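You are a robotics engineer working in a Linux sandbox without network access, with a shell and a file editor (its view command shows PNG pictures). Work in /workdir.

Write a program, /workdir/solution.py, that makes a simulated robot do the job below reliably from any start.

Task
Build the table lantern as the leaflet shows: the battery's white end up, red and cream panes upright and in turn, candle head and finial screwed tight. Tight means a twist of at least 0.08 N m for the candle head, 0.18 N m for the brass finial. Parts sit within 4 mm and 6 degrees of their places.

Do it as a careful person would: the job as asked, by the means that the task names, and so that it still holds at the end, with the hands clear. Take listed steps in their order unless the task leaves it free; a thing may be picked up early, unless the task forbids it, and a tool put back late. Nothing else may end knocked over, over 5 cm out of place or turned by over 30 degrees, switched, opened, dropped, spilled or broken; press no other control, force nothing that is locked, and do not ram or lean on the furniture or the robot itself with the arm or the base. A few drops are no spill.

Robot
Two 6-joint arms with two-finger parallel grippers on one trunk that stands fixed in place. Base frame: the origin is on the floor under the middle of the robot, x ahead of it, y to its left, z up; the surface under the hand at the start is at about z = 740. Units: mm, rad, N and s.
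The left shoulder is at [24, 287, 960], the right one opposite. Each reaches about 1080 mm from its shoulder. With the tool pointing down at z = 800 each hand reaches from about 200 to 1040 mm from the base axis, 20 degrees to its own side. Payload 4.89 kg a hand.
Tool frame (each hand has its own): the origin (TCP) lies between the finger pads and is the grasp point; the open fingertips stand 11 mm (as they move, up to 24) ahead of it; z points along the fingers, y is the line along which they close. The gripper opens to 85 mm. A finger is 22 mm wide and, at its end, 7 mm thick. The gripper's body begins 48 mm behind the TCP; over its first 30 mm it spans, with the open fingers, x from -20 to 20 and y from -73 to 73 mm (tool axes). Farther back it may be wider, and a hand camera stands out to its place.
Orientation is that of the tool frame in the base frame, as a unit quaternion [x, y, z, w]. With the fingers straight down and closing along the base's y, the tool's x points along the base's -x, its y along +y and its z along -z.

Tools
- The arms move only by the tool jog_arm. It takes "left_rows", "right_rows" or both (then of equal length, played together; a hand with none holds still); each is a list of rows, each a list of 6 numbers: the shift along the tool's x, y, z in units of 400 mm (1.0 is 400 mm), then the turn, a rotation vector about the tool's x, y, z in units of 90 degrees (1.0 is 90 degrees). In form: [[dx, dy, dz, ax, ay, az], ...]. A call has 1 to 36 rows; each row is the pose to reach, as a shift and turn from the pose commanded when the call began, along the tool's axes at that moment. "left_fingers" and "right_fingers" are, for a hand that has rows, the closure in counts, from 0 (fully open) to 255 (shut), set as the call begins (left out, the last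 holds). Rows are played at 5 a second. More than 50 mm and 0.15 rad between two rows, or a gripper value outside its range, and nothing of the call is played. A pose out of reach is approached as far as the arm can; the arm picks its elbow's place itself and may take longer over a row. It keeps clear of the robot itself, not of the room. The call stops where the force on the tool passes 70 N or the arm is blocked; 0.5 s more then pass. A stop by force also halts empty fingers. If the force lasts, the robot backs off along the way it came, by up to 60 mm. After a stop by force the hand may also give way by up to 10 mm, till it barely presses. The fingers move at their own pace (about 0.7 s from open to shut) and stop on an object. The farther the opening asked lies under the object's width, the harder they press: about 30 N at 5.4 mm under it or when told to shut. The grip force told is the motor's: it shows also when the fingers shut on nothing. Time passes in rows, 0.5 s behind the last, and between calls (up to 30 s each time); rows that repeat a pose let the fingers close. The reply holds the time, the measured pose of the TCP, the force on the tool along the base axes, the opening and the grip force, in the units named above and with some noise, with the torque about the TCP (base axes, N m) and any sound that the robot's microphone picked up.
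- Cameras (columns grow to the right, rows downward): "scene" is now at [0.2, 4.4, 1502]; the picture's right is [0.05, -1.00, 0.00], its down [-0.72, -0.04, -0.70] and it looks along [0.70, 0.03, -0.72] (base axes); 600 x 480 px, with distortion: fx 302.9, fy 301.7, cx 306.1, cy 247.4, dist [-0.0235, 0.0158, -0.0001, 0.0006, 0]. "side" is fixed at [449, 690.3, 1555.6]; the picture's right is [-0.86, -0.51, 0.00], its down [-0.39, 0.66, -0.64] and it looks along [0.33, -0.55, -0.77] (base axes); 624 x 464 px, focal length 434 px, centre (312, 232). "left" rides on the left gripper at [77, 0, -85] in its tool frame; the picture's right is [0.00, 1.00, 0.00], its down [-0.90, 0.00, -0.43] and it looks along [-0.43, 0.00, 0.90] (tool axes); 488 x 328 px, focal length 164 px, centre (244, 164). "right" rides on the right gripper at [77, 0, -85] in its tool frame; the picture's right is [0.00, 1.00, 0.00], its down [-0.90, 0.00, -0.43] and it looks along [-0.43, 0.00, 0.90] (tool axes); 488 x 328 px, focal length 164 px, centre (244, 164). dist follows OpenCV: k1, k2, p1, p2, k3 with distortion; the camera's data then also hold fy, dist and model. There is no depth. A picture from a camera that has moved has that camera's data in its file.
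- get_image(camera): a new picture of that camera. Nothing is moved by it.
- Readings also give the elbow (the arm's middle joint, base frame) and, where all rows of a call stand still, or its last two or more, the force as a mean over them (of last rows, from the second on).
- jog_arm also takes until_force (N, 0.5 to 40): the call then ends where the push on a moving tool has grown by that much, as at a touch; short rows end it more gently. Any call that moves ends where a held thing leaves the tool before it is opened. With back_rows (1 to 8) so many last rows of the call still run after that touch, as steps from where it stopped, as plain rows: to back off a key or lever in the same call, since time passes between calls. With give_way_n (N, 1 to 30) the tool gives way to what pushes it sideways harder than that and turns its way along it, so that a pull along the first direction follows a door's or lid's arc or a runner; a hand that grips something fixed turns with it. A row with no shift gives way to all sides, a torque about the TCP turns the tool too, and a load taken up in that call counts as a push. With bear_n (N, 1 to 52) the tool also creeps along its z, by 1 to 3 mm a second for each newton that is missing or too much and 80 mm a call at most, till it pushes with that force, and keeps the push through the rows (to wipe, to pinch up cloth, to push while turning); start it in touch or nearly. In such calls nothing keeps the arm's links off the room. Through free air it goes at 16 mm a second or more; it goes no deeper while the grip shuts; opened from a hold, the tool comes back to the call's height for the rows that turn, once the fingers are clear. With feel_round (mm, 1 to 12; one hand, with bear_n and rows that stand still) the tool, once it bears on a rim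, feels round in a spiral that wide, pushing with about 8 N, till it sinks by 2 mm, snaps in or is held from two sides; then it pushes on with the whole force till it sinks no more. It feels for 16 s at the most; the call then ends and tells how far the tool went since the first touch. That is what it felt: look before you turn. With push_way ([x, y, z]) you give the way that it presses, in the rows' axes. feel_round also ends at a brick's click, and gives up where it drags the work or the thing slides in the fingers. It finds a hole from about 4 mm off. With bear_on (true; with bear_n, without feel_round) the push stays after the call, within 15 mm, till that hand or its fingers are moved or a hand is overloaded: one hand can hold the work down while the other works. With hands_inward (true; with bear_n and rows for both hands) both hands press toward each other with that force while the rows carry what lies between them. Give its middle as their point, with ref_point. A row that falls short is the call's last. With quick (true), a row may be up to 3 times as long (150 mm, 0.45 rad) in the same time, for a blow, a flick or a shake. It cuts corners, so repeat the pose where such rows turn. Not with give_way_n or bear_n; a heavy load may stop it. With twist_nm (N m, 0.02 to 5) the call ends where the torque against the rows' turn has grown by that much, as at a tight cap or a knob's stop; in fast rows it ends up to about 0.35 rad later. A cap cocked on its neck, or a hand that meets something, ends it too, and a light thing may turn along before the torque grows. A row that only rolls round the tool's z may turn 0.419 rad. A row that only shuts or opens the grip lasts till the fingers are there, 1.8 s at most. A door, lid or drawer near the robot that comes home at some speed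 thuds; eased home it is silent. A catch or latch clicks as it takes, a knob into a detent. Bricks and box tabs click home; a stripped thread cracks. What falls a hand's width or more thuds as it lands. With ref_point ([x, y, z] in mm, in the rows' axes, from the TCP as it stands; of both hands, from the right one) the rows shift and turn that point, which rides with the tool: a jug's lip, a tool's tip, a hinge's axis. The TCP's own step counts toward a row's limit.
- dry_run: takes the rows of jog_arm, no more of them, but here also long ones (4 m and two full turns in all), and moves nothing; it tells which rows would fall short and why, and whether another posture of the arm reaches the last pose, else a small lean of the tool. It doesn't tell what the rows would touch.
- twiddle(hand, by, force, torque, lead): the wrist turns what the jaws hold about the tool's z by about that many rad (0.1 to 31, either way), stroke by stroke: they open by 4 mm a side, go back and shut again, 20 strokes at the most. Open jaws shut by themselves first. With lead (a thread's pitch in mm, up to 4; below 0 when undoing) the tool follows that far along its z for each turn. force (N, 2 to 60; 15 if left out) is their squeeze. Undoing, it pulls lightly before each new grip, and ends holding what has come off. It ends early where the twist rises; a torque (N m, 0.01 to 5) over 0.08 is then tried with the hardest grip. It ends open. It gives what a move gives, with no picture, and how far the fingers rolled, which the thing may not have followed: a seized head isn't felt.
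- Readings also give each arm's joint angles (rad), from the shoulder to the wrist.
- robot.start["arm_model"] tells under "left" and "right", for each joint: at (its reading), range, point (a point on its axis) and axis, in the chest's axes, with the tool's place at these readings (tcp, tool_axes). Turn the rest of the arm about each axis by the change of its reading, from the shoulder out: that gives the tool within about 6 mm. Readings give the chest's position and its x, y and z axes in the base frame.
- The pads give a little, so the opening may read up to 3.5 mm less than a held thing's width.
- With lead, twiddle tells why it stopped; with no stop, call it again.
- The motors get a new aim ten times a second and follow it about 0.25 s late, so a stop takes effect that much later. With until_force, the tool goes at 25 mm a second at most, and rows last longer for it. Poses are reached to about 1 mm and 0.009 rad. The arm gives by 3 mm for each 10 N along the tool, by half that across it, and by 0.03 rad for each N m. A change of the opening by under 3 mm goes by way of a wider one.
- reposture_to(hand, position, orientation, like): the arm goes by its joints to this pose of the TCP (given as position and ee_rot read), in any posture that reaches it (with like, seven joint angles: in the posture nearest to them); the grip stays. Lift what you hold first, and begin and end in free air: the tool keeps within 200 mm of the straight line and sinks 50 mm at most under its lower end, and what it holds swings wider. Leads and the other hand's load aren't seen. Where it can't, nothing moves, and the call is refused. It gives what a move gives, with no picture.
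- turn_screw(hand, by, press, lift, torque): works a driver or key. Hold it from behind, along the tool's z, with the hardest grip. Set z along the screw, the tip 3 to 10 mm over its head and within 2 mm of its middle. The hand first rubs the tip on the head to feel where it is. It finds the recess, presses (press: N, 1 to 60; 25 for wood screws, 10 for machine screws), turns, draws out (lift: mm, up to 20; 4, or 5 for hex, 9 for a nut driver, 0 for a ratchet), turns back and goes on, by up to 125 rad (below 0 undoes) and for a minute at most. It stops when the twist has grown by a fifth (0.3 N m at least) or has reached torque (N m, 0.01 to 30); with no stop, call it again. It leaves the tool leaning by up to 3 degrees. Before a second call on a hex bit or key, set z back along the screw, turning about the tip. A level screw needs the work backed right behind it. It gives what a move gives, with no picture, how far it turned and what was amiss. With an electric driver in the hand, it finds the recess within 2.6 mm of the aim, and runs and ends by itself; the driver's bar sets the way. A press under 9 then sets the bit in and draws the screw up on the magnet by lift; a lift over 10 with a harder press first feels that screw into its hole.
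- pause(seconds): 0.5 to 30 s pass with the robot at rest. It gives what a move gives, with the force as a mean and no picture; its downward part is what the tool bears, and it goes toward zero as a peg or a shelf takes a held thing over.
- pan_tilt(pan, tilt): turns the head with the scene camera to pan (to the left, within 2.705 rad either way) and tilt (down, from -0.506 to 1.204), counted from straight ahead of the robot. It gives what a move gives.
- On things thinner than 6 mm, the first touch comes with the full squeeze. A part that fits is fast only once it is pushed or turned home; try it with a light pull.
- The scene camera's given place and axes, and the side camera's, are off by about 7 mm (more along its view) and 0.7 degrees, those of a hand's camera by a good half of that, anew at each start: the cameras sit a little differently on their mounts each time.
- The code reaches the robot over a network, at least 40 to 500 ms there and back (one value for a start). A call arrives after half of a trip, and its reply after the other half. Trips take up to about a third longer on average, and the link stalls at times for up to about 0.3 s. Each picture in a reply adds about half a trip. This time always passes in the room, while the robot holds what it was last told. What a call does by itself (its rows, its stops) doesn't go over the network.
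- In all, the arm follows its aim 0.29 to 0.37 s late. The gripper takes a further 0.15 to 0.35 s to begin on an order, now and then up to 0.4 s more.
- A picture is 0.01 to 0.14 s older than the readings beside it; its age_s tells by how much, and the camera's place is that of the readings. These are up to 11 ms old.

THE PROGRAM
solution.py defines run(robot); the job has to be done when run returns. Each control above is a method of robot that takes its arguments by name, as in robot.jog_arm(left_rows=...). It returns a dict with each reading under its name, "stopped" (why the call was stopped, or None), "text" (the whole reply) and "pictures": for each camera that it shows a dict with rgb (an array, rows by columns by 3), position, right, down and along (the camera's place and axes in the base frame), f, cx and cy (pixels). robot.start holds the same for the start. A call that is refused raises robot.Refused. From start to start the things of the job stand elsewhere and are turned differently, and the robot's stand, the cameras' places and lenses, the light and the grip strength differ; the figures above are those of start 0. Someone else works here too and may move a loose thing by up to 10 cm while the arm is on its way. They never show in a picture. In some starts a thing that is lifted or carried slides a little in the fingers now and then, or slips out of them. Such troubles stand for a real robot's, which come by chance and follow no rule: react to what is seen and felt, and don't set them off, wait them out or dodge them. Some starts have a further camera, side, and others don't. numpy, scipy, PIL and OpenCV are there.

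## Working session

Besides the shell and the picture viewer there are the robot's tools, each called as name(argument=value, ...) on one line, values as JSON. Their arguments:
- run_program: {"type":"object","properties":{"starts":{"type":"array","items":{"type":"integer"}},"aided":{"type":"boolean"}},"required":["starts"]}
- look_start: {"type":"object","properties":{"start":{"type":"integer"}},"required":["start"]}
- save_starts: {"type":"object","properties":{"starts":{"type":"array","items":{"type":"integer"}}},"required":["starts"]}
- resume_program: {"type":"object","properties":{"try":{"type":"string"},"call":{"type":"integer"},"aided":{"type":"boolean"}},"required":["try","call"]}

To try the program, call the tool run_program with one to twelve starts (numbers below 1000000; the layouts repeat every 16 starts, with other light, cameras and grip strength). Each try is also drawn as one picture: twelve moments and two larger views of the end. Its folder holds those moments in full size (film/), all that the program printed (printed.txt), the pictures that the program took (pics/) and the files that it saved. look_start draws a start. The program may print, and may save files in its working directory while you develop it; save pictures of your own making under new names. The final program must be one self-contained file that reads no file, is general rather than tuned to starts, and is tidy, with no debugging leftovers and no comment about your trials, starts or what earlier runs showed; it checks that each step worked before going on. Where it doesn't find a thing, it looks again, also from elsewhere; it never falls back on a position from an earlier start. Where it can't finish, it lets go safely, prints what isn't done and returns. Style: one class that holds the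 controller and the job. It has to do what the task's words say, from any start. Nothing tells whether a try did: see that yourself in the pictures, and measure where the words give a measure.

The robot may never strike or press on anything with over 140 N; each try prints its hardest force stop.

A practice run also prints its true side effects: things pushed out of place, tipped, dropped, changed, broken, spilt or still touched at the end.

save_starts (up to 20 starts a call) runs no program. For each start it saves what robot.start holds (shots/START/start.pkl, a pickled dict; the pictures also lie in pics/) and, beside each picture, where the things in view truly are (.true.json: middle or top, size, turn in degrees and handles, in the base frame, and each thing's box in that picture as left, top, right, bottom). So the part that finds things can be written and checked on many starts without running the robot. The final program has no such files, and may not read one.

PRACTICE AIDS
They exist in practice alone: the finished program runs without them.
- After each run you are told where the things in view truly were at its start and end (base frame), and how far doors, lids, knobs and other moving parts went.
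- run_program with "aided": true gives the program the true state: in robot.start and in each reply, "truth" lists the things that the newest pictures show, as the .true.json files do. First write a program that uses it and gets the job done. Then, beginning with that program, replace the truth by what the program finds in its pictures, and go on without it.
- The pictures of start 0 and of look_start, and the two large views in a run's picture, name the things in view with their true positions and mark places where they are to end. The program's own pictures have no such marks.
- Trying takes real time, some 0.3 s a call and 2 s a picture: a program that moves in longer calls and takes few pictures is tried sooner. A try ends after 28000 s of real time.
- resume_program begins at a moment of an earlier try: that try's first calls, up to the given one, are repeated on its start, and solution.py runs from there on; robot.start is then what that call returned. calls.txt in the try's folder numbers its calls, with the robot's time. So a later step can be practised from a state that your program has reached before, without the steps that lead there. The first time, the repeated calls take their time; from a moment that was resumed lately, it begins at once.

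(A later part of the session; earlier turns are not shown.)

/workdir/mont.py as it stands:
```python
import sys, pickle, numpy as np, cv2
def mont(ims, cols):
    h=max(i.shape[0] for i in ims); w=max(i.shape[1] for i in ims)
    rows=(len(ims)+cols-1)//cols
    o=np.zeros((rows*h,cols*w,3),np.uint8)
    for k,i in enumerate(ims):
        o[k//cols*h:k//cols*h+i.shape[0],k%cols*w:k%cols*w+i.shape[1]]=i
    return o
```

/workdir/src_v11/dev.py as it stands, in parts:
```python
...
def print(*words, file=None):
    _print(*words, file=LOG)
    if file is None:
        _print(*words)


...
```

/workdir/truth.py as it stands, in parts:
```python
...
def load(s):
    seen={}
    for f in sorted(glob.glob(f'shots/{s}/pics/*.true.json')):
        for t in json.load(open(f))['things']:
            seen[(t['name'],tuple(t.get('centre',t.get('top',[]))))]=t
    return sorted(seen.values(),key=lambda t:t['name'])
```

run_program(starts=[133,134,135,136,137,138,139,140,141,142,143,144])

```text
start 133: the program ran to its end; ended at 1761 s after 697 calls; force stops 0; side effects: none; picture: runs/040_start133/film.png
truly, at the start (base frame, mm): lantern base middle [782.0, 278.0, 772.0], turned -91.0 degrees; lantern post middle [847.0, 612.0, 817.0], turned -176.0 degrees; red lantern pane middle [855.0, 52.0, 808.0], turned 3.0 degrees; lantern post middle [852.0, 542.0, 817.0], turned -176.0 degrees; cream lantern pane middle [860.0, -53.0, 808.0], turned 3.0 degrees; lantern post middle [856.0, 473.0, 817.0], turned -176.0 degrees; red lantern pane middle [857.0, 17.0, 808.0], turned 3.0 degrees; lantern post middle [901.0, 616.0, 817.0], turned -176.0 degrees; cream lantern pane middle [862.0, -88.0, 808.0], turned 3.0 degrees; lantern post middle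 [906.0, 546.0, 817.0], turned -176.0 degrees; red lantern pane middle [859.0, -18.0, 808.0], turned 3.0 degrees; lantern post middle [910.0, 476.0, 817.0], turned -176.0 degrees; cream lantern pane middle [864.0, -123.0, 808.0], turned 3.0 degrees; blue battery middle [577.0, 452.0, 764.0], turned 58.0 degrees; frosted chimney middle [586.0, 341.0, 790.0], turned 43.0 degrees; lantern crown middle [701.0, 504.0, 779.0], turned -86.0 degrees
truly, at the end (base frame, mm): lantern base middle [643.0, 117.0, 772.0], turned -85.0 degrees; lantern post middle [637.0, 186.0, 821.0], turned 95.0 degrees; red lantern pane middle [706.0, 122.0, 828.0], turned -85.0 degrees; lantern post middle [701.0, 157.0, 821.0], turned 35.0 degrees; cream lantern pane middle [670.0, 173.0, 828.0], turned -24.0 degrees; lantern post middle [707.0, 87.0, 821.0], turned -25.0 degrees; red lantern pane middle [608.0, 168.0, 828.0], turned 35.0 degrees; lantern post middle [650.0, 47.0, 821.0], turned -85.0 degrees; cream lantern pane middle [581.0, 111.0, 828.0], turned 95.0 degrees; lantern post middle [586.0, 76.0, 821.0], turned -145.0 degrees; red lantern pane middle [617.0, 60.0, 828.0], turned -24.0 degrees; lantern post middle [580.0, 146.0, 821.0], turned 155.0 degrees; cream lantern pane middle [679.0, 65.0, 828.0], turned 35.0 degrees; blue battery middle [644.0, 117.0, 797.0], turned 19.0 degrees; frosted chimney middle [644.0, 117.0, 816.0], turned 32.0 degrees; lantern crown middle [643.0, 117.0, 921.0], turned -146.0 degrees
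the candle head has moved; looking again
the pane slipped out of the fingers; looking again
The lantern is built.

start 134: the program ran to its end; ended at 1712 s after 649 calls; force stops 0; side effects: none; picture: runs/040_start134/film.png
truly, at the start (base frame, mm): lantern base middle [829.0, 259.0, 772.0], turned -102.0 degrees; lantern post middle [818.0, 562.0, 817.0], turned 175.0 degrees; red lantern pane middle [828.0, 103.0, 808.0], turned 21.0 degrees; lantern post middle [813.0, 493.0, 817.0], turned 175.0 degrees; cream lantern pane middle [866.0, 5.0, 808.0], turned 21.0 degrees; lantern post middle [807.0, 423.0, 817.0], turned 175.0 degrees; red lantern pane middle [841.0, 71.0, 808.0], turned 21.0 degrees; lantern post middle [872.0, 558.0, 817.0], turned 175.0 degrees; cream lantern pane middle [878.0, -27.0, 808.0], turned 21.0 degrees; lantern post middle [867.0, 488.0, 817.0], turned 175.0 degrees; red lantern pane middle [853.0, 38.0, 808.0], turned 21.0 degrees; lantern post middle [861.0, 419.0, 817.0], turned 175.0 degrees; cream lantern pane middle [891.0, -60.0, 808.0], turned 21.0 degrees; blue battery middle [865.0, 646.0, 764.0], turned 111.0 degrees; frosted chimney middle [653.0, 135.0, 790.0], turned -112.0 degrees; lantern crown middle [627.0, 489.0, 779.0], turned -89.0 degrees
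truly, at the end (base frame, mm): lantern base middle [677.0, -6.0, 772.0], turned -154.0 degrees; lantern post middle [682.0, 64.0, 821.0], turned 86.0 degrees; red lantern pane middle [740.0, -10.0, 828.0], turned -93.0 degrees; lantern post middle [740.0, 25.0, 821.0], turned 26.0 degrees; cream lantern pane middle [712.0, 46.0, 828.0], turned -34.0 degrees; lantern post middle [735.0, -45.0, 821.0], turned -34.0 degrees; red lantern pane middle [650.0, 51.0, 828.0], turned 26.0 degrees; lantern post middle [673.0, -75.0, 821.0], turned -94.0 degrees; cream lantern pane middle [615.0, -1.0, 828.0], turned 87.0 degrees; lantern post middle [615.0, -37.0, 821.0], turned -154.0 degrees; red lantern pane middle [643.0, -57.0, 829.0], turned -34.0 degrees; lantern post middle [619.0, 33.0, 821.0], turned 145.0 degrees; cream lantern pane middle [705.0, -62.0, 829.0], turned 26.0 degrees; blue battery middle [677.0, -6.0, 797.0], turned 154.0 degrees; frosted chimney middle [677.0, -7.0, 816.0], turned -117.0 degrees; lantern crown middle [677.0, -5.0, 921.0], turned -156.0 degrees
The lantern is built.

start 135: the program ran to its end; ended at 1602 s after 697 calls; force stops 0; side effects: none; picture: runs/040_start135/film.png
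truly, at the start (base frame, mm): lantern base middle [803.0, 100.0, 772.0], turned -90.0 degrees; lantern post middle [798.0, 391.0, 817.0], turned -171.0 degrees; red lantern pane middle [845.0, -106.0, 808.0], turned -2.0 degrees; lantern post middle [809.0, 322.0, 817.0], turned -171.0 degrees; cream lantern pane middle [841.0, -211.0, 808.0], turned -2.0 degrees; lantern post middle [820.0, 253.0, 817.0], turned -171.0 degrees; red lantern pane middle [844.0, -141.0, 808.0], turned -2.0 degrees; lantern post middle [851.0, 400.0, 817.0], turned -171.0 degrees; cream lantern pane middle [840.0, -246.0, 808.0], turned -2.0 degrees; lantern post middle [862.0, 331.0, 817.0], turned -171.0 degrees; red lantern pane middle [843.0, -176.0, 808.0], turned -2.0 degrees; lantern post middle [874.0, 262.0, 817.0], turned -171.0 degrees; cream lantern pane middle [839.0, -281.0, 808.0], turned -2.0 degrees; blue battery middle [762.0, 591.0, 764.0], turned -9.0 degrees; frosted chimney middle [642.0, 105.0, 790.0], turned -32.0 degrees; lantern crown middle [633.0, 340.0, 779.0], turned -90.0 degrees
truly, at the end (base frame, mm): lantern base middle [689.0, 31.0, 772.0], turned -84.0 degrees; lantern post middle [682.0, 100.0, 821.0], turned 95.0 degrees; red lantern pane middle [750.0, 37.0, 828.0], turned 96.0 degrees; lantern post middle [746.0, 71.0, 821.0], turned 36.0 degrees; cream lantern pane middle [715.0, 87.0, 828.0], turned -24.0 degrees; lantern post middle [752.0, 2.0, 821.0], turned -24.0 degrees; red lantern pane middle [663.0, -26.0, 828.0], turned -24.0 degrees; lantern post middle [695.0, -39.0, 821.0], turned -84.0 degrees; cream lantern pane middle [626.0, 25.0, 828.0], turned 96.0 degrees; lantern post middle [632.0, -11.0, 821.0], turned -144.0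 degrees; red lantern pane middle [653.0, 81.0, 829.0], turned 35.0 degrees; lantern post middle [625.0, 60.0, 821.0], turned 155.0 degrees; cream lantern pane middle [725.0, -20.0, 828.0], turned 36.0 degrees; blue battery middle [689.0, 31.0, 797.0], turned -64.0 degrees; frosted chimney middle [689.0, 31.0, 816.0], turned -46.0 degrees; lantern crown middle [688.0, 30.0, 921.0], turned -146.0 degrees
the chimney has moved; looking again
the pane is not in its rack; looking again
the fingers met something at the pane; looking again
the fingers met something at the pane; looking again
The lantern is built.

start 136: the program ran to its end; ended at 1637 s after 701 calls; force stops 0; side effects: none; picture: runs/040_start136/film.png
truly, at the start (base frame, mm): lantern base middle [754.0, 200.0, 772.0], turned -91.0 degrees; lantern post middle [827.0, 516.0, 817.0], turned -174.0 degrees; red lantern pane middle [788.0, 45.0, 808.0], turned 2.0 degrees; lantern post middle [834.0, 446.0, 817.0], turned -174.0 degrees; cream lantern pane middle [792.0, -60.0, 808.0], turned 2.0 degrees; lantern post middle [841.0, 377.0, 817.0], turned -174.0 degrees; red lantern pane middle [789.0, 10.0, 808.0], turned 2.0 degrees; lantern post middle [881.0, 521.0, 817.0], turned -174.0 degrees; cream lantern pane middle [793.0, -95.0, 808.0], turned 2.0 degrees; lantern post middle [888.0, 452.0, 817.0], turned -174.0 degrees; red lantern pane middle [790.0, -25.0, 808.0], turned 2.0 degrees; lantern post middle [895.0, 382.0, 817.0], turned -174.0 degrees; cream lantern pane middle [794.0, -130.0, 808.0], turned 2.0 degrees; blue battery middle [1021.0, 486.0, 764.0], turned 55.0 degrees; frosted chimney middle [637.0, 50.0, 790.0], turned -101.0 degrees; lantern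 crown middle [695.0, 436.0, 779.0], turned -89.0 degrees
truly, at the end (base frame, mm): lantern base middle [639.0, 95.0, 772.0], turned -82.0 degrees; lantern post middle [629.0, 165.0, 821.0], turned 98.0 degrees; red lantern pane middle [701.0, 104.0, 828.0], turned -82.0 degrees; lantern post middle [694.0, 140.0, 821.0], turned 38.0 degrees; cream lantern pane middle [662.0, 154.0, 828.0], turned -22.0 degrees; lantern post middle [705.0, 70.0, 821.0], turned -21.0 degrees; red lantern pane middle [600.0, 144.0, 828.0], turned 38.0 degrees; lantern post middle [649.0, 26.0, 821.0], turned -82.0 degrees; cream lantern pane middle [578.0, 87.0, 828.0], turned 98.0 degrees; lantern post middle [585.0, 52.0, 821.0], turned -142.0 degrees; red lantern pane middle [616.0, 37.0, 829.0], turned -22.0 degrees; lantern post middle [574.0, 121.0, 821.0], turned 158.0 degrees; cream lantern pane middle [677.0, 46.0, 828.0], turned 39.0 degrees; blue battery middle [639.0, 96.0, 797.0], turned 61.0 degrees; frosted chimney middle [639.0, 96.0, 816.0], turned -98.0 degrees; lantern crown middle [639.0, 96.0, 921.0], turned -142.0 degrees
the chimney has moved; looking again
The lantern is built.

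start 137: the program ran to its end; ended at 2119 s after 745 calls; force stops 0; side effects: none; picture: runs/040_start137/film.png
truly, at the start (base frame, mm): lantern base middle [810.0, 191.0, 772.0], turned -62.0 degrees; lantern post middle [846.0, 522.0, 817.0], turned 173.0 degrees; red lantern pane middle [868.0, 6.0, 808.0], turned 2.0 degrees; lantern post middle [838.0, 452.0, 817.0], turned 173.0 degrees; cream lantern pane middle [871.0, -99.0, 808.0], turned 2.0 degrees; lantern post middle [830.0, 383.0, 817.0], turned 173.0 degrees; red lantern pane middle [869.0, -29.0, 808.0], turned 2.0 degrees; lantern post middle [900.0, 515.0, 817.0], turned 173.0 degrees; cream lantern pane middle [872.0, -134.0, 808.0], turned 2.0 degrees; lantern post middle [892.0, 446.0, 817.0], turned 173.0 degrees; red lantern pane middle [870.0, -64.0, 808.0], turned 2.0 degrees; lantern post middle [884.0, 376.0, 817.0], turned 173.0 degrees; cream lantern pane middle [873.0, -169.0, 808.0], turned 2.0 degrees; blue battery middle [758.0, 464.0, 764.0], turned 142.0 degrees; frosted chimney middle [596.0, 217.0, 790.0], turned 108.0 degrees; lantern crown middle [639.0, 454.0, 779.0], turned 84.0 degrees
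truly, at the end (base frame, mm): lantern base middle [655.0, -35.0, 772.0], turned -91.0 degrees; lantern post middle [657.0, 35.0, 821.0], turned 90.0 degrees; red lantern pane middle [717.0, -36.0, 829.0], turned -91.0 degrees; lantern post middle [717.0, -2.0, 821.0], turned 29.0 degrees; cream lantern pane middle [688.0, 18.0, 828.0], turned -31.0 degrees; lantern post middle [715.0, -71.0, 821.0], turned -31.0 degrees; red lantern pane middle [626.0, 19.0, 828.0], turned 30.0 degrees; lantern post middle [654.0, -105.0, 821.0], turned -91.0 degrees; cream lantern pane middle [593.0, -34.0, 829.0], turned 89.0 degrees; lantern post middle [594.0, -69.0, 821.0], turned -151.0 degrees; red lantern pane middle [623.0, -88.0, 828.0], turned -31.0 degrees; lantern post middle [596.0, 1.0, 821.0], turned 149.0 degrees; cream lantern pane middle [685.0, -90.0, 828.0], turned 30.0 degrees; blue battery middle [655.0, -35.0, 797.0], turned 83.0 degrees; frosted chimney middle [655.0, -36.0, 816.0], turned 93.0 degrees; lantern crown middle [655.0, -35.0, 921.0], turned 27.0 degrees
the post slipped out of the fingers; looking again
the post slipped out of the fingers; looking again
The lantern is built.

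start 138: the program ran to its end; ended at 1486 s after 617 calls; force stops 0; side effects: none; picture: runs/040_start138/film.png
truly, at the start (base frame, mm): lantern base middle [766.0, 60.0, 772.0], turned 172.0 degrees; lantern post middle [744.0, 357.0, 817.0], turned -171.0 degrees; red lantern pane middle [802.0, -96.0, 808.0], turned 2.0 degrees; lantern post middle [755.0, 288.0, 817.0], turned -171.0 degrees; cream lantern pane middle [805.0, -201.0, 808.0], turned 2.0 degrees; lantern post middle [765.0, 219.0, 817.0], turned -171.0 degrees; red lantern pane middle [803.0, -131.0, 808.0], turned 2.0 degrees; lantern post middle [797.0, 365.0, 817.0], turned -171.0 degrees; cream lantern pane middle [806.0, -236.0, 808.0], turned 2.0 degrees; lantern post middle [808.0, 296.0, 817.0], turned -171.0 degrees; red lantern pane middle [804.0, -166.0, 808.0], turned 2.0 degrees; lantern post middle [819.0, 227.0, 817.0], turned -171.0 degrees; cream lantern pane middle [807.0, -271.0, 808.0], turned 2.0 degrees; blue battery middle [780.0, 495.0, 764.0], turned 7.0 degrees; frosted chimney middle [557.0, -65.0, 790.0], turned -109.0 degrees; lantern crown middle [593.0, 301.0, 779.0], turned -11.0 degrees
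truly, at the end (base frame, mm): lantern base middle [688.0, 25.0, 772.0], turned 150.0 degrees; lantern post middle [688.0, 95.0, 821.0], turned 91.0 degrees; red lantern pane middle [751.0, 25.0, 828.0], turned 89.0 degrees; lantern post middle [749.0, 60.0, 821.0], turned 29.0 degrees; cream lantern pane middle [720.0, 79.0, 828.0], turned -31.0 degrees; lantern post middle [749.0, -10.0, 821.0], turned -31.0 degrees; red lantern pane middle [657.0, 79.0, 828.0], turned 29.0 degrees; lantern post middle [689.0, -45.0, 821.0], turned -90.0 degrees; cream lantern pane middle [626.0, 25.0, 828.0], turned 90.0 degrees; lantern post middle [628.0, -10.0, 821.0], turned -151.0 degrees; red lantern pane middle [658.0, -29.0, 828.0], turned -30.0 degrees; lantern post middle [627.0, 60.0, 821.0], turned 150.0 degrees; cream lantern pane middle [720.0, -29.0, 828.0], turned 29.0 degrees; blue battery middle [688.0, 25.0, 797.0], turned -38.0 degrees; frosted chimney middle [688.0, 25.0, 816.0], turned -109.0 degrees; lantern crown middle [688.0, 26.0, 921.0], turned -30.0 degrees
The lantern is built.

start 139: the program ran to its end; ended at 1728 s after 671 calls; force stops 0; side effects: none; picture: runs/040_start139/film.png
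truly, at the start (base frame, mm): lantern base middle [871.0, 56.0, 772.0], turned -168.0 degrees; lantern post middle [891.0, 420.0, 817.0], turned 166.0 degrees; red lantern pane middle [931.0, -141.0, 808.0], turned -3.0 degrees; lantern post middle [873.0, 352.0, 817.0], turned 166.0 degrees; cream lantern pane middle [926.0, -246.0, 808.0], turned -3.0 degrees; lantern post middle [856.0, 284.0, 817.0], turned 166.0 degrees; red lantern pane middle [929.0, -176.0, 808.0], turned -3.0 degrees; lantern post middle [943.0, 406.0, 817.0], turned 166.0 degrees; cream lantern pane middle [924.0, -281.0, 808.0], turned -3.0 degrees; lantern post middle [926.0, 339.0, 817.0], turned 166.0 degrees; red lantern pane middle [927.0, -211.0, 808.0], turned -3.0 degrees; lantern post middle [908.0, 271.0, 817.0], turned 166.0 degrees; cream lantern pane middle [922.0, -316.0, 808.0], turned -3.0 degrees; blue battery middle [731.0, 525.0, 764.0], turned 29.0 degrees; frosted chimney middle [694.0, -100.0, 790.0], turned 36.0 degrees; lantern crown middle [724.0, 297.0, 779.0], turned -89.0 degrees
truly, at the end (base frame, mm): lantern base middle [696.0, 39.0, 772.0], turned -148.0 degrees; lantern post middle [634.0, 72.0, 821.0], turned 152.0 degrees; red lantern pane middle [725.0, 95.0, 828.0], turned -27.0 degrees; lantern post middle [693.0, 109.0, 821.0], turned 93.0 degrees; cream lantern pane middle [663.0, 92.0, 828.0], turned 33.0 degrees; lantern post middle [755.0, 77.0, 821.0], turned 33.0 degrees; red lantern pane middle [634.0, 37.0, 828.0], turned 93.0 degrees; lantern post middle [758.0, 7.0, 821.0], turned -28.0 degrees; cream lantern pane middle [667.0, -16.0, 829.0], turned -28.0 degrees; lantern post middle [699.0, -31.0, 821.0], turned -88.0 degrees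; red lantern pane middle [729.0, -14.0, 828.0], turned 32.0 degrees; lantern post middle [637.0, 2.0, 821.0], turned -148.0 degrees; cream lantern pane middle [758.0, 42.0, 828.0], turned 93.0 degrees; blue battery middle [696.0, 40.0, 797.0], turned 1.0 degrees; frosted chimney middle [696.0, 39.0, 816.0], turned 39.0 degrees; lantern crown middle [697.0, 40.0, 921.0], turned -149.0 degrees
The lantern is built.

start 140: the program ran to its end; ended at 1840 s after 762 calls; force stops 0; side effects: none; picture: runs/040_start140/film.png
truly, at the start (base frame, mm): lantern base middle [774.0, 234.0, 772.0], turned 3.0 degrees; lantern post middle [769.0, 618.0, 817.0], turned -179.0 degrees; red lantern pane middle [779.0, 32.0, 808.0], turned 17.0 degrees; lantern post middle [769.0, 548.0, 817.0], turned -179.0 degrees; cream lantern pane middle [809.0, -68.0, 808.0], turned 17.0 degrees; lantern post middle [770.0, 478.0, 817.0], turned -179.0 degrees; red lantern pane middle [789.0, -1.0, 808.0], turned 17.0 degrees; lantern post middle [823.0, 619.0, 817.0], turned -179.0 degrees; cream lantern pane middle [820.0, -102.0, 808.0], turned 17.0 degrees; lantern post middle [823.0, 549.0, 817.0], turned -179.0 degrees; red lantern pane middle [799.0, -35.0, 808.0], turned 17.0 degrees; lantern post middle [824.0, 479.0, 817.0], turned -179.0 degrees; cream lantern pane middle [830.0, -135.0, 808.0], turned 17.0 degrees; blue battery middle [832.0, 378.0, 764.0], turned -76.0 degrees; frosted chimney middle [621.0, 163.0, 790.0], turned -70.0 degrees; lantern crown middle [598.0, 465.0, 779.0], turned -88.0 degrees
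truly, at the end (base frame, mm): lantern base middle [626.0, 21.0, 772.0], turned -32.0 degrees; lantern post middle [629.0, 91.0, 821.0], turned 87.0 degrees; red lantern pane middle [688.0, 18.0, 828.0], turned 87.0 degrees; lantern post middle [688.0, 53.0, 821.0], turned 26.0 degrees; cream lantern pane middle [659.0, 74.0, 828.0], turned -33.0 degrees; lantern post middle [685.0, -16.0, 821.0], turned -33.0 degrees; red lantern pane middle [597.0, 76.0, 828.0], turned 28.0 degrees; lantern post middle [622.0, -49.0, 821.0], turned -93.0 degrees; cream lantern pane middle [564.0, 24.0, 828.0], turned 86.0 degrees; lantern post middle [563.0, -11.0, 821.0], turned -153.0 degrees; red lantern pane middle [592.0, -31.0, 828.0], turned -33.0 degrees; lantern post middle [567.0, 59.0, 821.0], turned 148.0 degrees; cream lantern pane middle [654.0, -34.0, 828.0], turned 27.0 degrees; blue battery middle [625.0, 21.0, 797.0], turned -111.0 degrees; frosted chimney middle [626.0, 21.0, 816.0], turned -74.0 degrees; lantern crown middle [626.0, 21.0, 921.0], turned -152.0 degrees
the post slipped out of the fingers; looking again
the post is not where it was; looking again
the post is not where it was; looking again
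The lantern is built.

start 141: the program ran to its end; ended at 1826 s after 723 calls; force stops 0; side effects: none; picture: runs/040_start141/film.png
truly, at the start (base frame, mm): lantern base middle [790.0, 136.0, 772.0], turned 158.0 degrees; lantern post middle [834.0, 437.0, 817.0], turned -178.0 degrees; red lantern pane middle [888.0, -42.0, 808.0], turned -16.0 degrees; lantern post middle [837.0, 367.0, 817.0], turned -178.0 degrees; cream lantern pane middle [859.0, -143.0, 808.0], turned -16.0 degrees; lantern post middle [840.0, 297.0, 817.0], turned -178.0 degrees; red lantern pane middle [878.0, -76.0, 808.0], turned -16.0 degrees; lantern post middle [888.0, 440.0, 817.0], turned -178.0 degrees; cream lantern pane middle [850.0, -177.0, 808.0], turned -16.0 degrees; lantern post middle [891.0, 370.0, 817.0], turned -178.0 degrees; red lantern pane middle [869.0, -110.0, 808.0], turned -16.0 degrees; lantern post middle [894.0, 300.0, 817.0], turned -178.0 degrees; cream lantern pane middle [840.0, -211.0, 808.0], turned -16.0 degrees; blue battery middle [968.0, 458.0, 764.0], turned -47.0 degrees; frosted chimney middle [626.0, 87.0, 790.0], turned 2.0 degrees; lantern crown middle [677.0, 403.0, 779.0], turned -79.0 degrees
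truly, at the end (base frame, mm): lantern base middle [693.0, 21.0, 772.0], turned 150.0 degrees; lantern post middle [693.0, 91.0, 821.0], turned 90.0 degrees; red lantern pane middle [756.0, 21.0, 828.0], turned 90.0 degrees; lantern post middle [754.0, 56.0, 821.0], turned 30.0 degrees; cream lantern pane middle [725.0, 74.0, 828.0], turned -29.0 degrees; lantern post middle [754.0, -14.0, 821.0], turned -30.0 degrees; red lantern pane middle [662.0, 75.0, 829.0], turned 30.0 degrees; lantern post middle [694.0, -49.0, 821.0], turned -89.0 degrees; cream lantern pane middle [631.0, 20.0, 828.0], turned 90.0 degrees; lantern post middle [633.0, -14.0, 821.0], turned -150.0 degrees; red lantern pane middle [663.0, -33.0, 828.0], turned -29.0 degrees; lantern post middle [633.0, 56.0, 821.0], turned 150.0 degrees; cream lantern pane middle [725.0, -33.0, 828.0], turned 31.0 degrees; blue battery middle [694.0, 21.0, 797.0], turned -47.0 degrees; frosted chimney middle [694.0, 21.0, 816.0], turned -13.0 degrees; lantern crown middle [693.0, 20.0, 921.0], turned -92.0 degrees
the post slipped out of the fingers; looking again
the post slipped out of the fingers; looking again
The lantern is built.

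start 142: the program ran to its end; ended at 1648 s after 633 calls; force stops 0; side effects: none; picture: runs/040_start142/film.png
truly, at the start (base frame, mm): lantern base middle [840.0, 105.0, 772.0], turned 176.0 degrees; lantern post middle [887.0, 417.0, 817.0], turned -177.0 degrees; red lantern pane middle [936.0, -96.0, 808.0], turned -12.0 degrees; lantern post middle [890.0, 348.0, 817.0], turned -177.0 degrees; cream lantern pane middle [915.0, -198.0, 808.0], turned -12.0 degrees; lantern post middle [894.0, 278.0, 817.0], turned -177.0 degrees; red lantern pane middle [929.0, -130.0, 808.0], turned -12.0 degrees; lantern post middle [941.0, 420.0, 817.0], turned -177.0 degrees; cream lantern pane middle [907.0, -232.0, 808.0], turned -12.0 degrees; lantern post middle [944.0, 350.0, 817.0], turned -177.0 degrees; red lantern pane middle [922.0, -164.0, 808.0], turned -12.0 degrees; lantern post middle [948.0, 280.0, 817.0], turned -177.0 degrees; cream lantern pane middle [900.0, -267.0, 808.0], turned -12.0 degrees; blue battery middle [677.0, 555.0, 764.0], turned 98.0 degrees; frosted chimney middle [632.0, 155.0, 790.0], turned -96.0 degrees; lantern crown middle [728.0, 363.0, 779.0], turned 179.0 degrees
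truly, at the end (base frame, mm): lantern base middle [694.0, 24.0, 772.0], turned 149.0 degrees; lantern post middle [695.0, 95.0, 821.0], turned 88.0 degrees; red lantern pane middle [756.0, 23.0, 828.0], turned 88.0 degrees; lantern post middle [755.0, 59.0, 821.0], turned 28.0 degrees; cream lantern pane middle [726.0, 78.0, 828.0], turned -32.0 degrees; lantern post middle [754.0, -11.0, 821.0], turned -31.0 degrees; red lantern pane middle [664.0, 79.0, 828.0], turned 30.0 degrees; lantern post middle [693.0, -46.0, 821.0], turned -92.0 degrees; cream lantern pane middle [631.0, 26.0, 828.0], turned 88.0 degrees; lantern post middle [632.0, -10.0, 821.0], turned -151.0 degrees; red lantern pane middle [662.0, -29.0, 828.0], turned -32.0 degrees; lantern post middle [634.0, 60.0, 821.0], turned 150.0 degrees; cream lantern pane middle [724.0, -30.0, 828.0], turned 29.0 degrees; blue battery middle [694.0, 24.0, 797.0], turned 34.0 degrees; frosted chimney middle [693.0, 24.0, 816.0], turned -97.0 degrees; lantern crown middle [694.0, 24.0, 921.0], turned 150.0 degrees
The lantern is built.

start 143: the program ran to its end; ended at 1576 s after 634 calls; force stops 0; side effects: none; picture: runs/040_start143/film.png
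truly, at the start (base frame, mm): lantern base middle [771.0, 184.0, 772.0], turned -177.0 degrees; lantern post middle [815.0, 508.0, 817.0], turned -175.0 degrees; red lantern pane middle [794.0, 58.0, 808.0], turned 4.0 degrees; lantern post middle [821.0, 438.0, 817.0], turned -175.0 degrees; cream lantern pane middle [801.0, -47.0, 808.0], turned 4.0 degrees; lantern post middle [826.0, 369.0, 817.0], turned -175.0 degrees; red lantern pane middle [796.0, 23.0, 808.0], turned 4.0 degrees; lantern post middle [869.0, 512.0, 817.0], turned -175.0 degrees; cream lantern pane middle [804.0, -82.0, 808.0], turned 4.0 degrees; lantern post middle [875.0, 443.0, 817.0], turned -175.0 degrees; red lantern pane middle [799.0, -12.0, 808.0], turned 4.0 degrees; lantern post middle [880.0, 373.0, 817.0], turned -175.0 degrees; cream lantern pane middle [806.0, -117.0, 808.0], turned 4.0 degrees; blue battery middle [634.0, 534.0, 764.0], turned -97.0 degrees; frosted chimney middle [618.0, 67.0, 790.0], turned -68.0 degrees; lantern crown middle [665.0, 382.0, 779.0], turned -174.0 degrees
truly, at the end (base frame, mm): lantern base middle [650.0, 94.0, 772.0], turned 149.0 degrees; lantern post middle [651.0, 164.0, 821.0], turned 89.0 degrees; red lantern pane middle [713.0, 93.0, 828.0], turned -91.0 degrees; lantern post middle [711.0, 128.0, 821.0], turned 29.0 degrees; cream lantern pane middle [683.0, 147.0, 828.0], turned -31.0 degrees; lantern post middle [710.0, 58.0, 821.0], turned -32.0 degrees; red lantern pane middle [620.0, 148.0, 828.0], turned 29.0 degrees; lantern post middle [649.0, 24.0, 821.0], turned -92.0 degrees; cream lantern pane middle [588.0, 95.0, 828.0], turned 89.0 degrees; lantern post middle [589.0, 60.0, 821.0], turned -152.0 degrees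; red lantern pane middle [618.0, 40.0, 828.0], turned -31.0 degrees; lantern post middle [590.0, 129.0, 821.0], turned 148.0 degrees; cream lantern pane middle [680.0, 39.0, 828.0], turned 29.0 degrees; blue battery middle [650.0, 93.0, 797.0], turned -160.0 degrees; frosted chimney middle [650.0, 93.0, 816.0], turned -55.0 degrees; lantern crown middle [650.0, 94.0, 921.0], turned 147.0 degrees
The lantern is built.

start 144: the program ran to its end; ended at 1539 s after 636 calls; force stops 0; side effects: none; picture: runs/040_start144/film.png
truly, at the start (base frame, mm): lantern base middle [824.0, 188.0, 772.0], turned 15.0 degrees; lantern post middle [831.0, 492.0, 817.0], turned 179.0 degrees; red lantern pane middle [857.0, 36.0, 808.0], turned -2.0 degrees; lantern post middle [829.0, 422.0, 817.0], turned 179.0 degrees; cream lantern pane middle [853.0, -69.0, 808.0], turned -2.0 degrees; lantern post middle [828.0, 352.0, 817.0], turned 179.0 degrees; red lantern pane middle [856.0, 1.0, 808.0], turned -2.0 degrees; lantern post middle [885.0, 490.0, 817.0], turned 179.0 degrees; cream lantern pane middle [852.0, -104.0, 808.0], turned -2.0 degrees; lantern post middle [883.0, 420.0, 817.0], turned 179.0 degrees; red lantern pane middle [855.0, -34.0, 808.0], turned -2.0 degrees; lantern post middle [882.0, 350.0, 817.0], turned 179.0 degrees; cream lantern pane middle [851.0, -139.0, 808.0], turned -2.0 degrees; blue battery middle [986.0, 447.0, 764.0], turned -65.0 degrees; frosted chimney middle [614.0, 111.0, 790.0], turned 4.0 degrees; lantern crown middle [652.0, 407.0, 779.0], turned -94.0 degrees
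truly, at the end (base frame, mm): lantern base middle [666.0, -20.0, 772.0], turned -37.0 degrees; lantern post middle [675.0, 49.0, 821.0], turned 83.0 degrees; red lantern pane middle [728.0, -28.0, 828.0], turned -97.0 degrees; lantern post middle [731.0, 7.0, 821.0], turned 23.0 degrees; cream lantern pane middle [704.0, 29.0, 828.0], turned -37.0 degrees; lantern post middle [722.0, -62.0, 821.0], turned -37.0 degrees; red lantern pane middle [642.0, 37.0, 828.0], turned 23.0 degrees; lantern post middle [657.0, -90.0, 821.0], turned -98.0 degrees; cream lantern pane middle [604.0, -12.0, 828.0], turned 83.0 degrees; lantern post middle [601.0, -48.0, 821.0], turned -157.0 degrees; red lantern pane middle [627.0, -70.0, 828.0], turned -37.0 degrees; lantern post middle [610.0, 22.0, 821.0], turned 143.0 degrees; cream lantern pane middle [690.0, -78.0, 828.0], turned 23.0 degrees; blue battery middle [666.0, -21.0, 797.0], turned -45.0 degrees; frosted chimney middle [666.0, -20.0, 816.0], turned -3.0 degrees; lantern crown middle [666.0, -21.0, 921.0], turned -159.0 degrees
the roof slipped out of the fingers; looking again
The lantern is built.
```

```bash
cd /workdir; ls runs/040_start135 runs/040_start135/film; ls runs/040_start135/pics | tail -8; grep -c twiddle runs/040_start1*/calls.txt; cat runs/040_start135/printed.txt | head; python3 - <<'EOF'
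import glob,cv2,os,json,numpy as np
from mont import mont
ims=[]
for r in sorted(glob.glob('runs/040_start*')):
    F=sorted([f for f in glob.glob(r+'/pics/*.png') if f.endswith(('left.png','right.png'))],key=lambda f:int(os.path.basename(f).split('_')[0]))
    if not F: print('no pics',r); continue
    for f in F[-3:]:
        im=cv2.imread(f); im=(im*1.5).clip(0,255).astype(np.uint8)[110:300,164:324]; im=cv2.resize(im,None,fx=1.35,fy=1.35,interpolation=cv2.INTER_CUBIC); cv2.putText(im,r[-3:],(3,14),0,.5,(0,255,255),1); ims.append(im)
cv2.imwrite('v/a.png',mont(ims,9))
ims=[]
for r in sorted(glob.glob('runs/040_start*')):
    f=sorted(glob.glob(r+'/film/*'))
    im=cv2.imread(r+'/film.png')[400:600,995:1245]; ims.append(im)
print(f)
EOF
```

```text
runs/040_start135:
calls.txt
film
film.png
pics
printed.txt
solution.py

runs/040_start135/film:
00_0s.png
01_54s.png
02_107s.png
03_155s.png
04_221s.png
05_342s.png
06_515s.png
07_794s.png
08_928s.png
09_1091s.png
10_1344s.png
11_1602s.png
737_left.json
737_left.png
749_left.json
749_left.png
751_left.json
751_left.png
753_left.json
753_left.png
runs/040_start133/calls.txt:4
runs/040_start134/calls.txt:4
runs/040_start135/calls.txt:5
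runs/040_start136/calls.txt:4
runs/040_start137/calls.txt:4
runs/040_start138/calls.txt:4
runs/040_start139/calls.txt:4
runs/040_start140/calls.txt:4
runs/040_start141/calls.txt:4
runs/040_start142/calls.txt:4
runs/040_start143/calls.txt:4
runs/040_start144/calls.txt:4
the chimney has moved; looking again
the pane is not in its rack; looking again
the fingers met something at the pane; looking again
the fingers met something at the pane; looking again
The lantern is built.
['runs/040_start144/film/00_0s.png', 'runs/040_start144/film/01_53s.png', 'runs/040_start144/film/02_96s.png', 'runs/040_start144/film/03_135s.png', 'runs/040_start144/film/04_192s.png', 'runs/040_start144/film/05_271s.png', 'runs/040_start144/film/06_509s.png', 'runs/040_start144/film/07_701s.png', 'runs/040_start144/film/08_916s.png', 'runs/040_start144/film/09_1074s.png', 'runs/040_start144/film/10_1257s.png', 'runs/040_start144/film/11_1539s.png']
```

View /workdir/v/a.png

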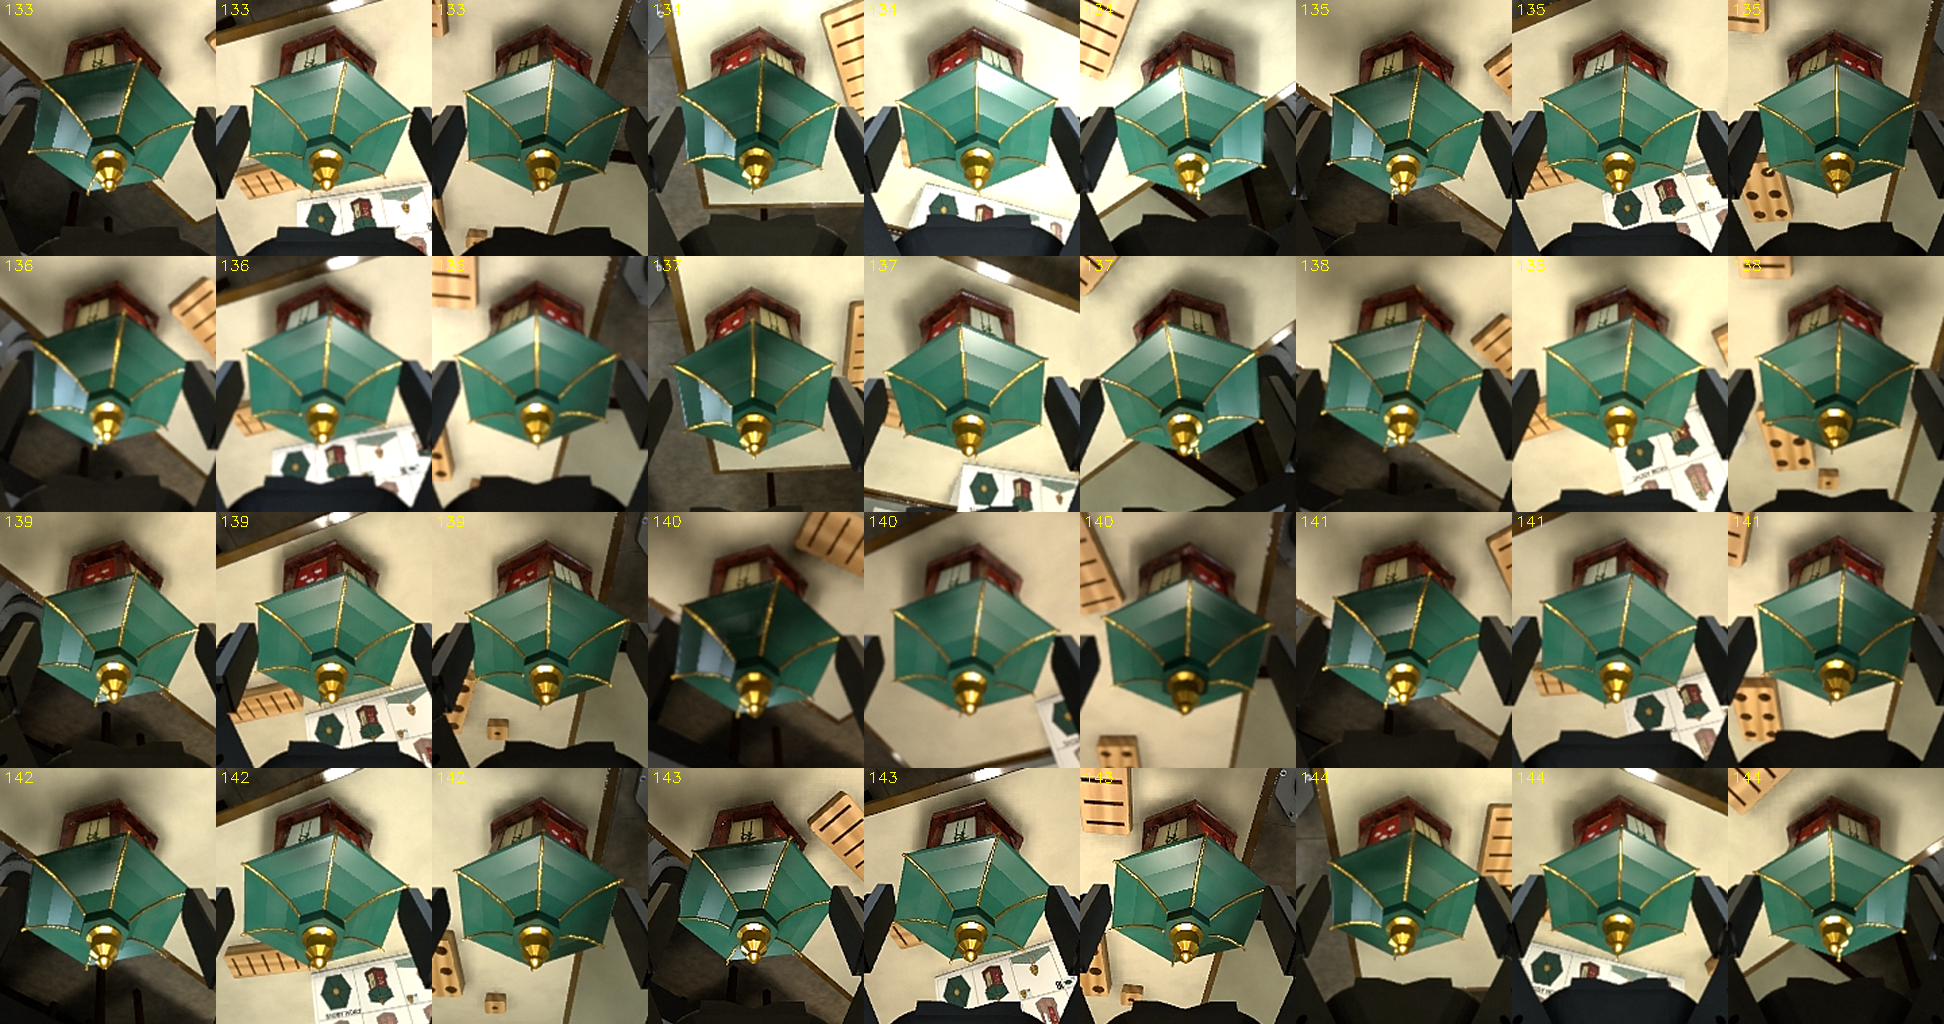

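```bash
cd /workdir && python3 - <<'EOF'
import glob,cv2,os,json,numpy as np
for r in ('133','135'):
    F=sorted(glob.glob(f'runs/040_start{r}/pics/*.json'),key=lambda f:int(os.path.basename(f).split('_')[0]))
    out=[]
    for f in F:
        d=json.load(open(f)); p=d.get('position')
        out.append(os.path.basename(f)[:-5].replace('_left','L').replace('_right','R')+':'+','.join(str(int(x)) for x in p))
    print(r,' '.join(out[75:]))
EOF
```

```text
133 277L:860,401,1031 279L:860,396,1011 285L:861,394,992 290L:739,157,1012 294L:741,157,965 297L:741,157,1019 301L:856,465,1029 303L:857,465,1010 309L:856,466,993 312L:656,219,1013 316L:658,218,968 319L:658,218,1022 323L:853,534,1031 326L:853,534,1011 333L:853,534,993 336L:561,179,1015 340L:562,178,982 343L:562,358,1010 346L:559,179,1018 350L:561,179,970 353L:561,179,1025 356L:914,399,1031 358L:914,400,1010 364L:915,399,992 368L:549,77,1024 372L:548,76,973 375L:548,76,1026 379L:901,621,1031 381L:900,621,1012 387L:900,621,993 391L:541,138,1013 395L:542,138,967 398L:542,139,1021 401L:899,690,1033 403L:899,689,1013 410L:896,692,992 414L:568,42,1015 421L:573,41,966 424L:573,40,1021 429R:772,-65,1022 431R:770,-44,1022 433R:784,-108,1022 435R:741,10,1022 442L:778,53,1025 444L:779,53,994 451L:779,53,977 454L:702,199,1126 459L:702,199,973 463L:702,199,1023 468R:755,19,1000 470R:756,18,969 476R:757,15,962 479R:526,107,1114 486R:525,108,954 489R:525,108,997 495L:760,-17,1001 497L:761,-17,969 505L:760,-18,961 516R:789,53,1158 518R:718,-65,1158 520R:859,-129,1157 523R:835,75,1025 525R:753,-51,1024 527R:907,-111,1024 534L:758,-12,1000 536L:758,-11,969 543L:759,-12,961 546L:526,103,1112 553L:528,100,955 556L:527,101,998 559L:761,-52,1002 561L:761,-53,971 571L:762,-52,961 574L:579,215,1110 580L:581,216,954 583L:581,216,996 588R:786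,-84,1026 590R:787,-85,995 599R:786,-86,977 602R:589,34,1128 610R:588,34,969 613R:589,34,1020 616R:788,-121,1023 618R:789,-120,993 624R:787,-122,976 627R:616,20,1126 633R:616,20,968 636R:615,20,1019 641L:635,464,1025 643L:638,461,942 650L:638,459,891 654L:576,147,1063 656L:576,147,1063 658L:576,147,1063 662L:575,148,1021 665L:575,148,1089 671R:590,-92,1023 673R:589,-92,905 679R:590,-92,893 682R:581,71,1132 684R:581,71,1132 686R:581,71,1132 691R:580,72,1041 694R:580,72,1073 699L:576,313,1025 701L:576,314,972 708L:575,315,869 711L:570,127,1109 715L:568,129,1070 723L:571,95,1112 727L:765,258,1115 729L:465,166,1115 731L:675,-68,1114 749L:766,257,1115 751L:464,166,1114 753L:674,-68,1114
135 285L:620,62,945 288L:619,62,991 291L:807,327,1031 293L:808,329,1010 301L:808,329,992 304L:721,-68,1016 309L:722,-66,968 312L:722,-66,1021 316L:824,245,1033 318L:822,246,1012 325L:821,247,992 328L:701,134,1015 331L:700,134,967 335L:701,134,1021 339L:810,316,1031 341L:810,315,1010 349L:809,316,992 352L:606,92,1017 357L:606,93,967 360L:605,93,1021 363L:861,338,1031 365L:861,338,1012 372L:862,338,993 376L:656,130,1015 382L:655,131,966 385L:655,129,1021 388L:850,406,1031 390L:850,406,1012 397L:849,407,993 401L:586,51,1016 405L:586,52,967 408L:586,53,1021 411L:837,477,1030 413L:838,476,1011 419L:839,477,993 422L:620,-47,1011 431L:618,-44,966 434L:618,-44,1021 440R:769,-203,1024 442R:769,-196,1024 444R:764,-267,1025 446R:771,-126,1024 448R:771,-97,1024 450R:771,-97,992 458R:768,-98,976 461R:758,-40,1128 467R:758,-38,968 470R:759,-39,1019 473R:765,-196,1021 475R:765,-186,988 484R:764,-186,978 487R:590,37,1135 493R:588,38,974 496R:588,37,1016 499R:767,-164,1026 504R:872,-34,1023 506R:736,-162,1023 508R:910,-234,1023 511R:771,-92,1024 513R:772,-93,992 520R:770,-90,976 524R:592,9,1128 535R:593,5,969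 538R:593,5,1019 541R:765,-191,1025 543R:766,-191,994 552R:767,-176,1024 554R:765,-192,1025 556R:765,-193,994 566R:766,-174,1025 568R:764,-192,1026 570R:766,-193,996 578R:765,-191,984 581R:645,118,1135 587R:646,119,977 590R:646,119,1019 593R:765,-211,1024 595R:764,-211,993 603R:763,-210,976 606R:633,-52,1128 613R:635,-51,968 616R:635,-51,1020 619R:763,-230,1022 621R:763,-230,991 628R:764,-231,976 631R:663,-64,1126 637R:662,-64,968 640R:663,-64,1019 645L:565,304,1022 647L:563,305,939 654L:565,301,890 658L:618,63,1063 660L:619,63,1063 662L:619,63,1063 667L:619,62,1020 670L:619,63,1087 673L:559,-201,1023 675L:557,-203,905 682L:558,-200,892 687L:621,65,1130 689L:621,64,1130 691L:620,63,1131 695L:619,62,1040 698L:619,64,1072 701L:668,216,1025 703L:667,218,898 711L:667,217,866 716L:622,63,1107 721L:620,62,1068 729L:613,39,1110 733L:823,160,1115 735L:515,99,1114 737L:700,-155,1115 749L:827,159,1114 751L:516,100,1115 753L:701,-154,1114
```

```bash
cd /workdir && cat > t50.py <<'EOF'
import glob,cv2,sys,numpy as np
from mont import mont
ims=[]
for a in sys.argv[2:]:
    r,c=a.split(':'); f=glob.glob(f'runs/*_start{r}/pics/{c}_*.png')[-1]
    im=(cv2.imread(f)*1.35).clip(0,255).astype(np.uint8)[70:300,114:374]; im=cv2.resize(im,None,fx=1.8,fy=1.8,interpolation=cv2.INTER_CUBIC); cv2.putText(im,a,(3,14),0,.5,(0,255,255),1); ims.append(im)
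cv2.imwrite('v/a.png',mont(ims,int(sys.argv[1])))
EOF
python3 t50.py 4 135:450 135:473 135:475 135:484 135:499 135:513 135:543 135:556 135:570 135:578 133:527 133:536
```

```text
(no output)
```

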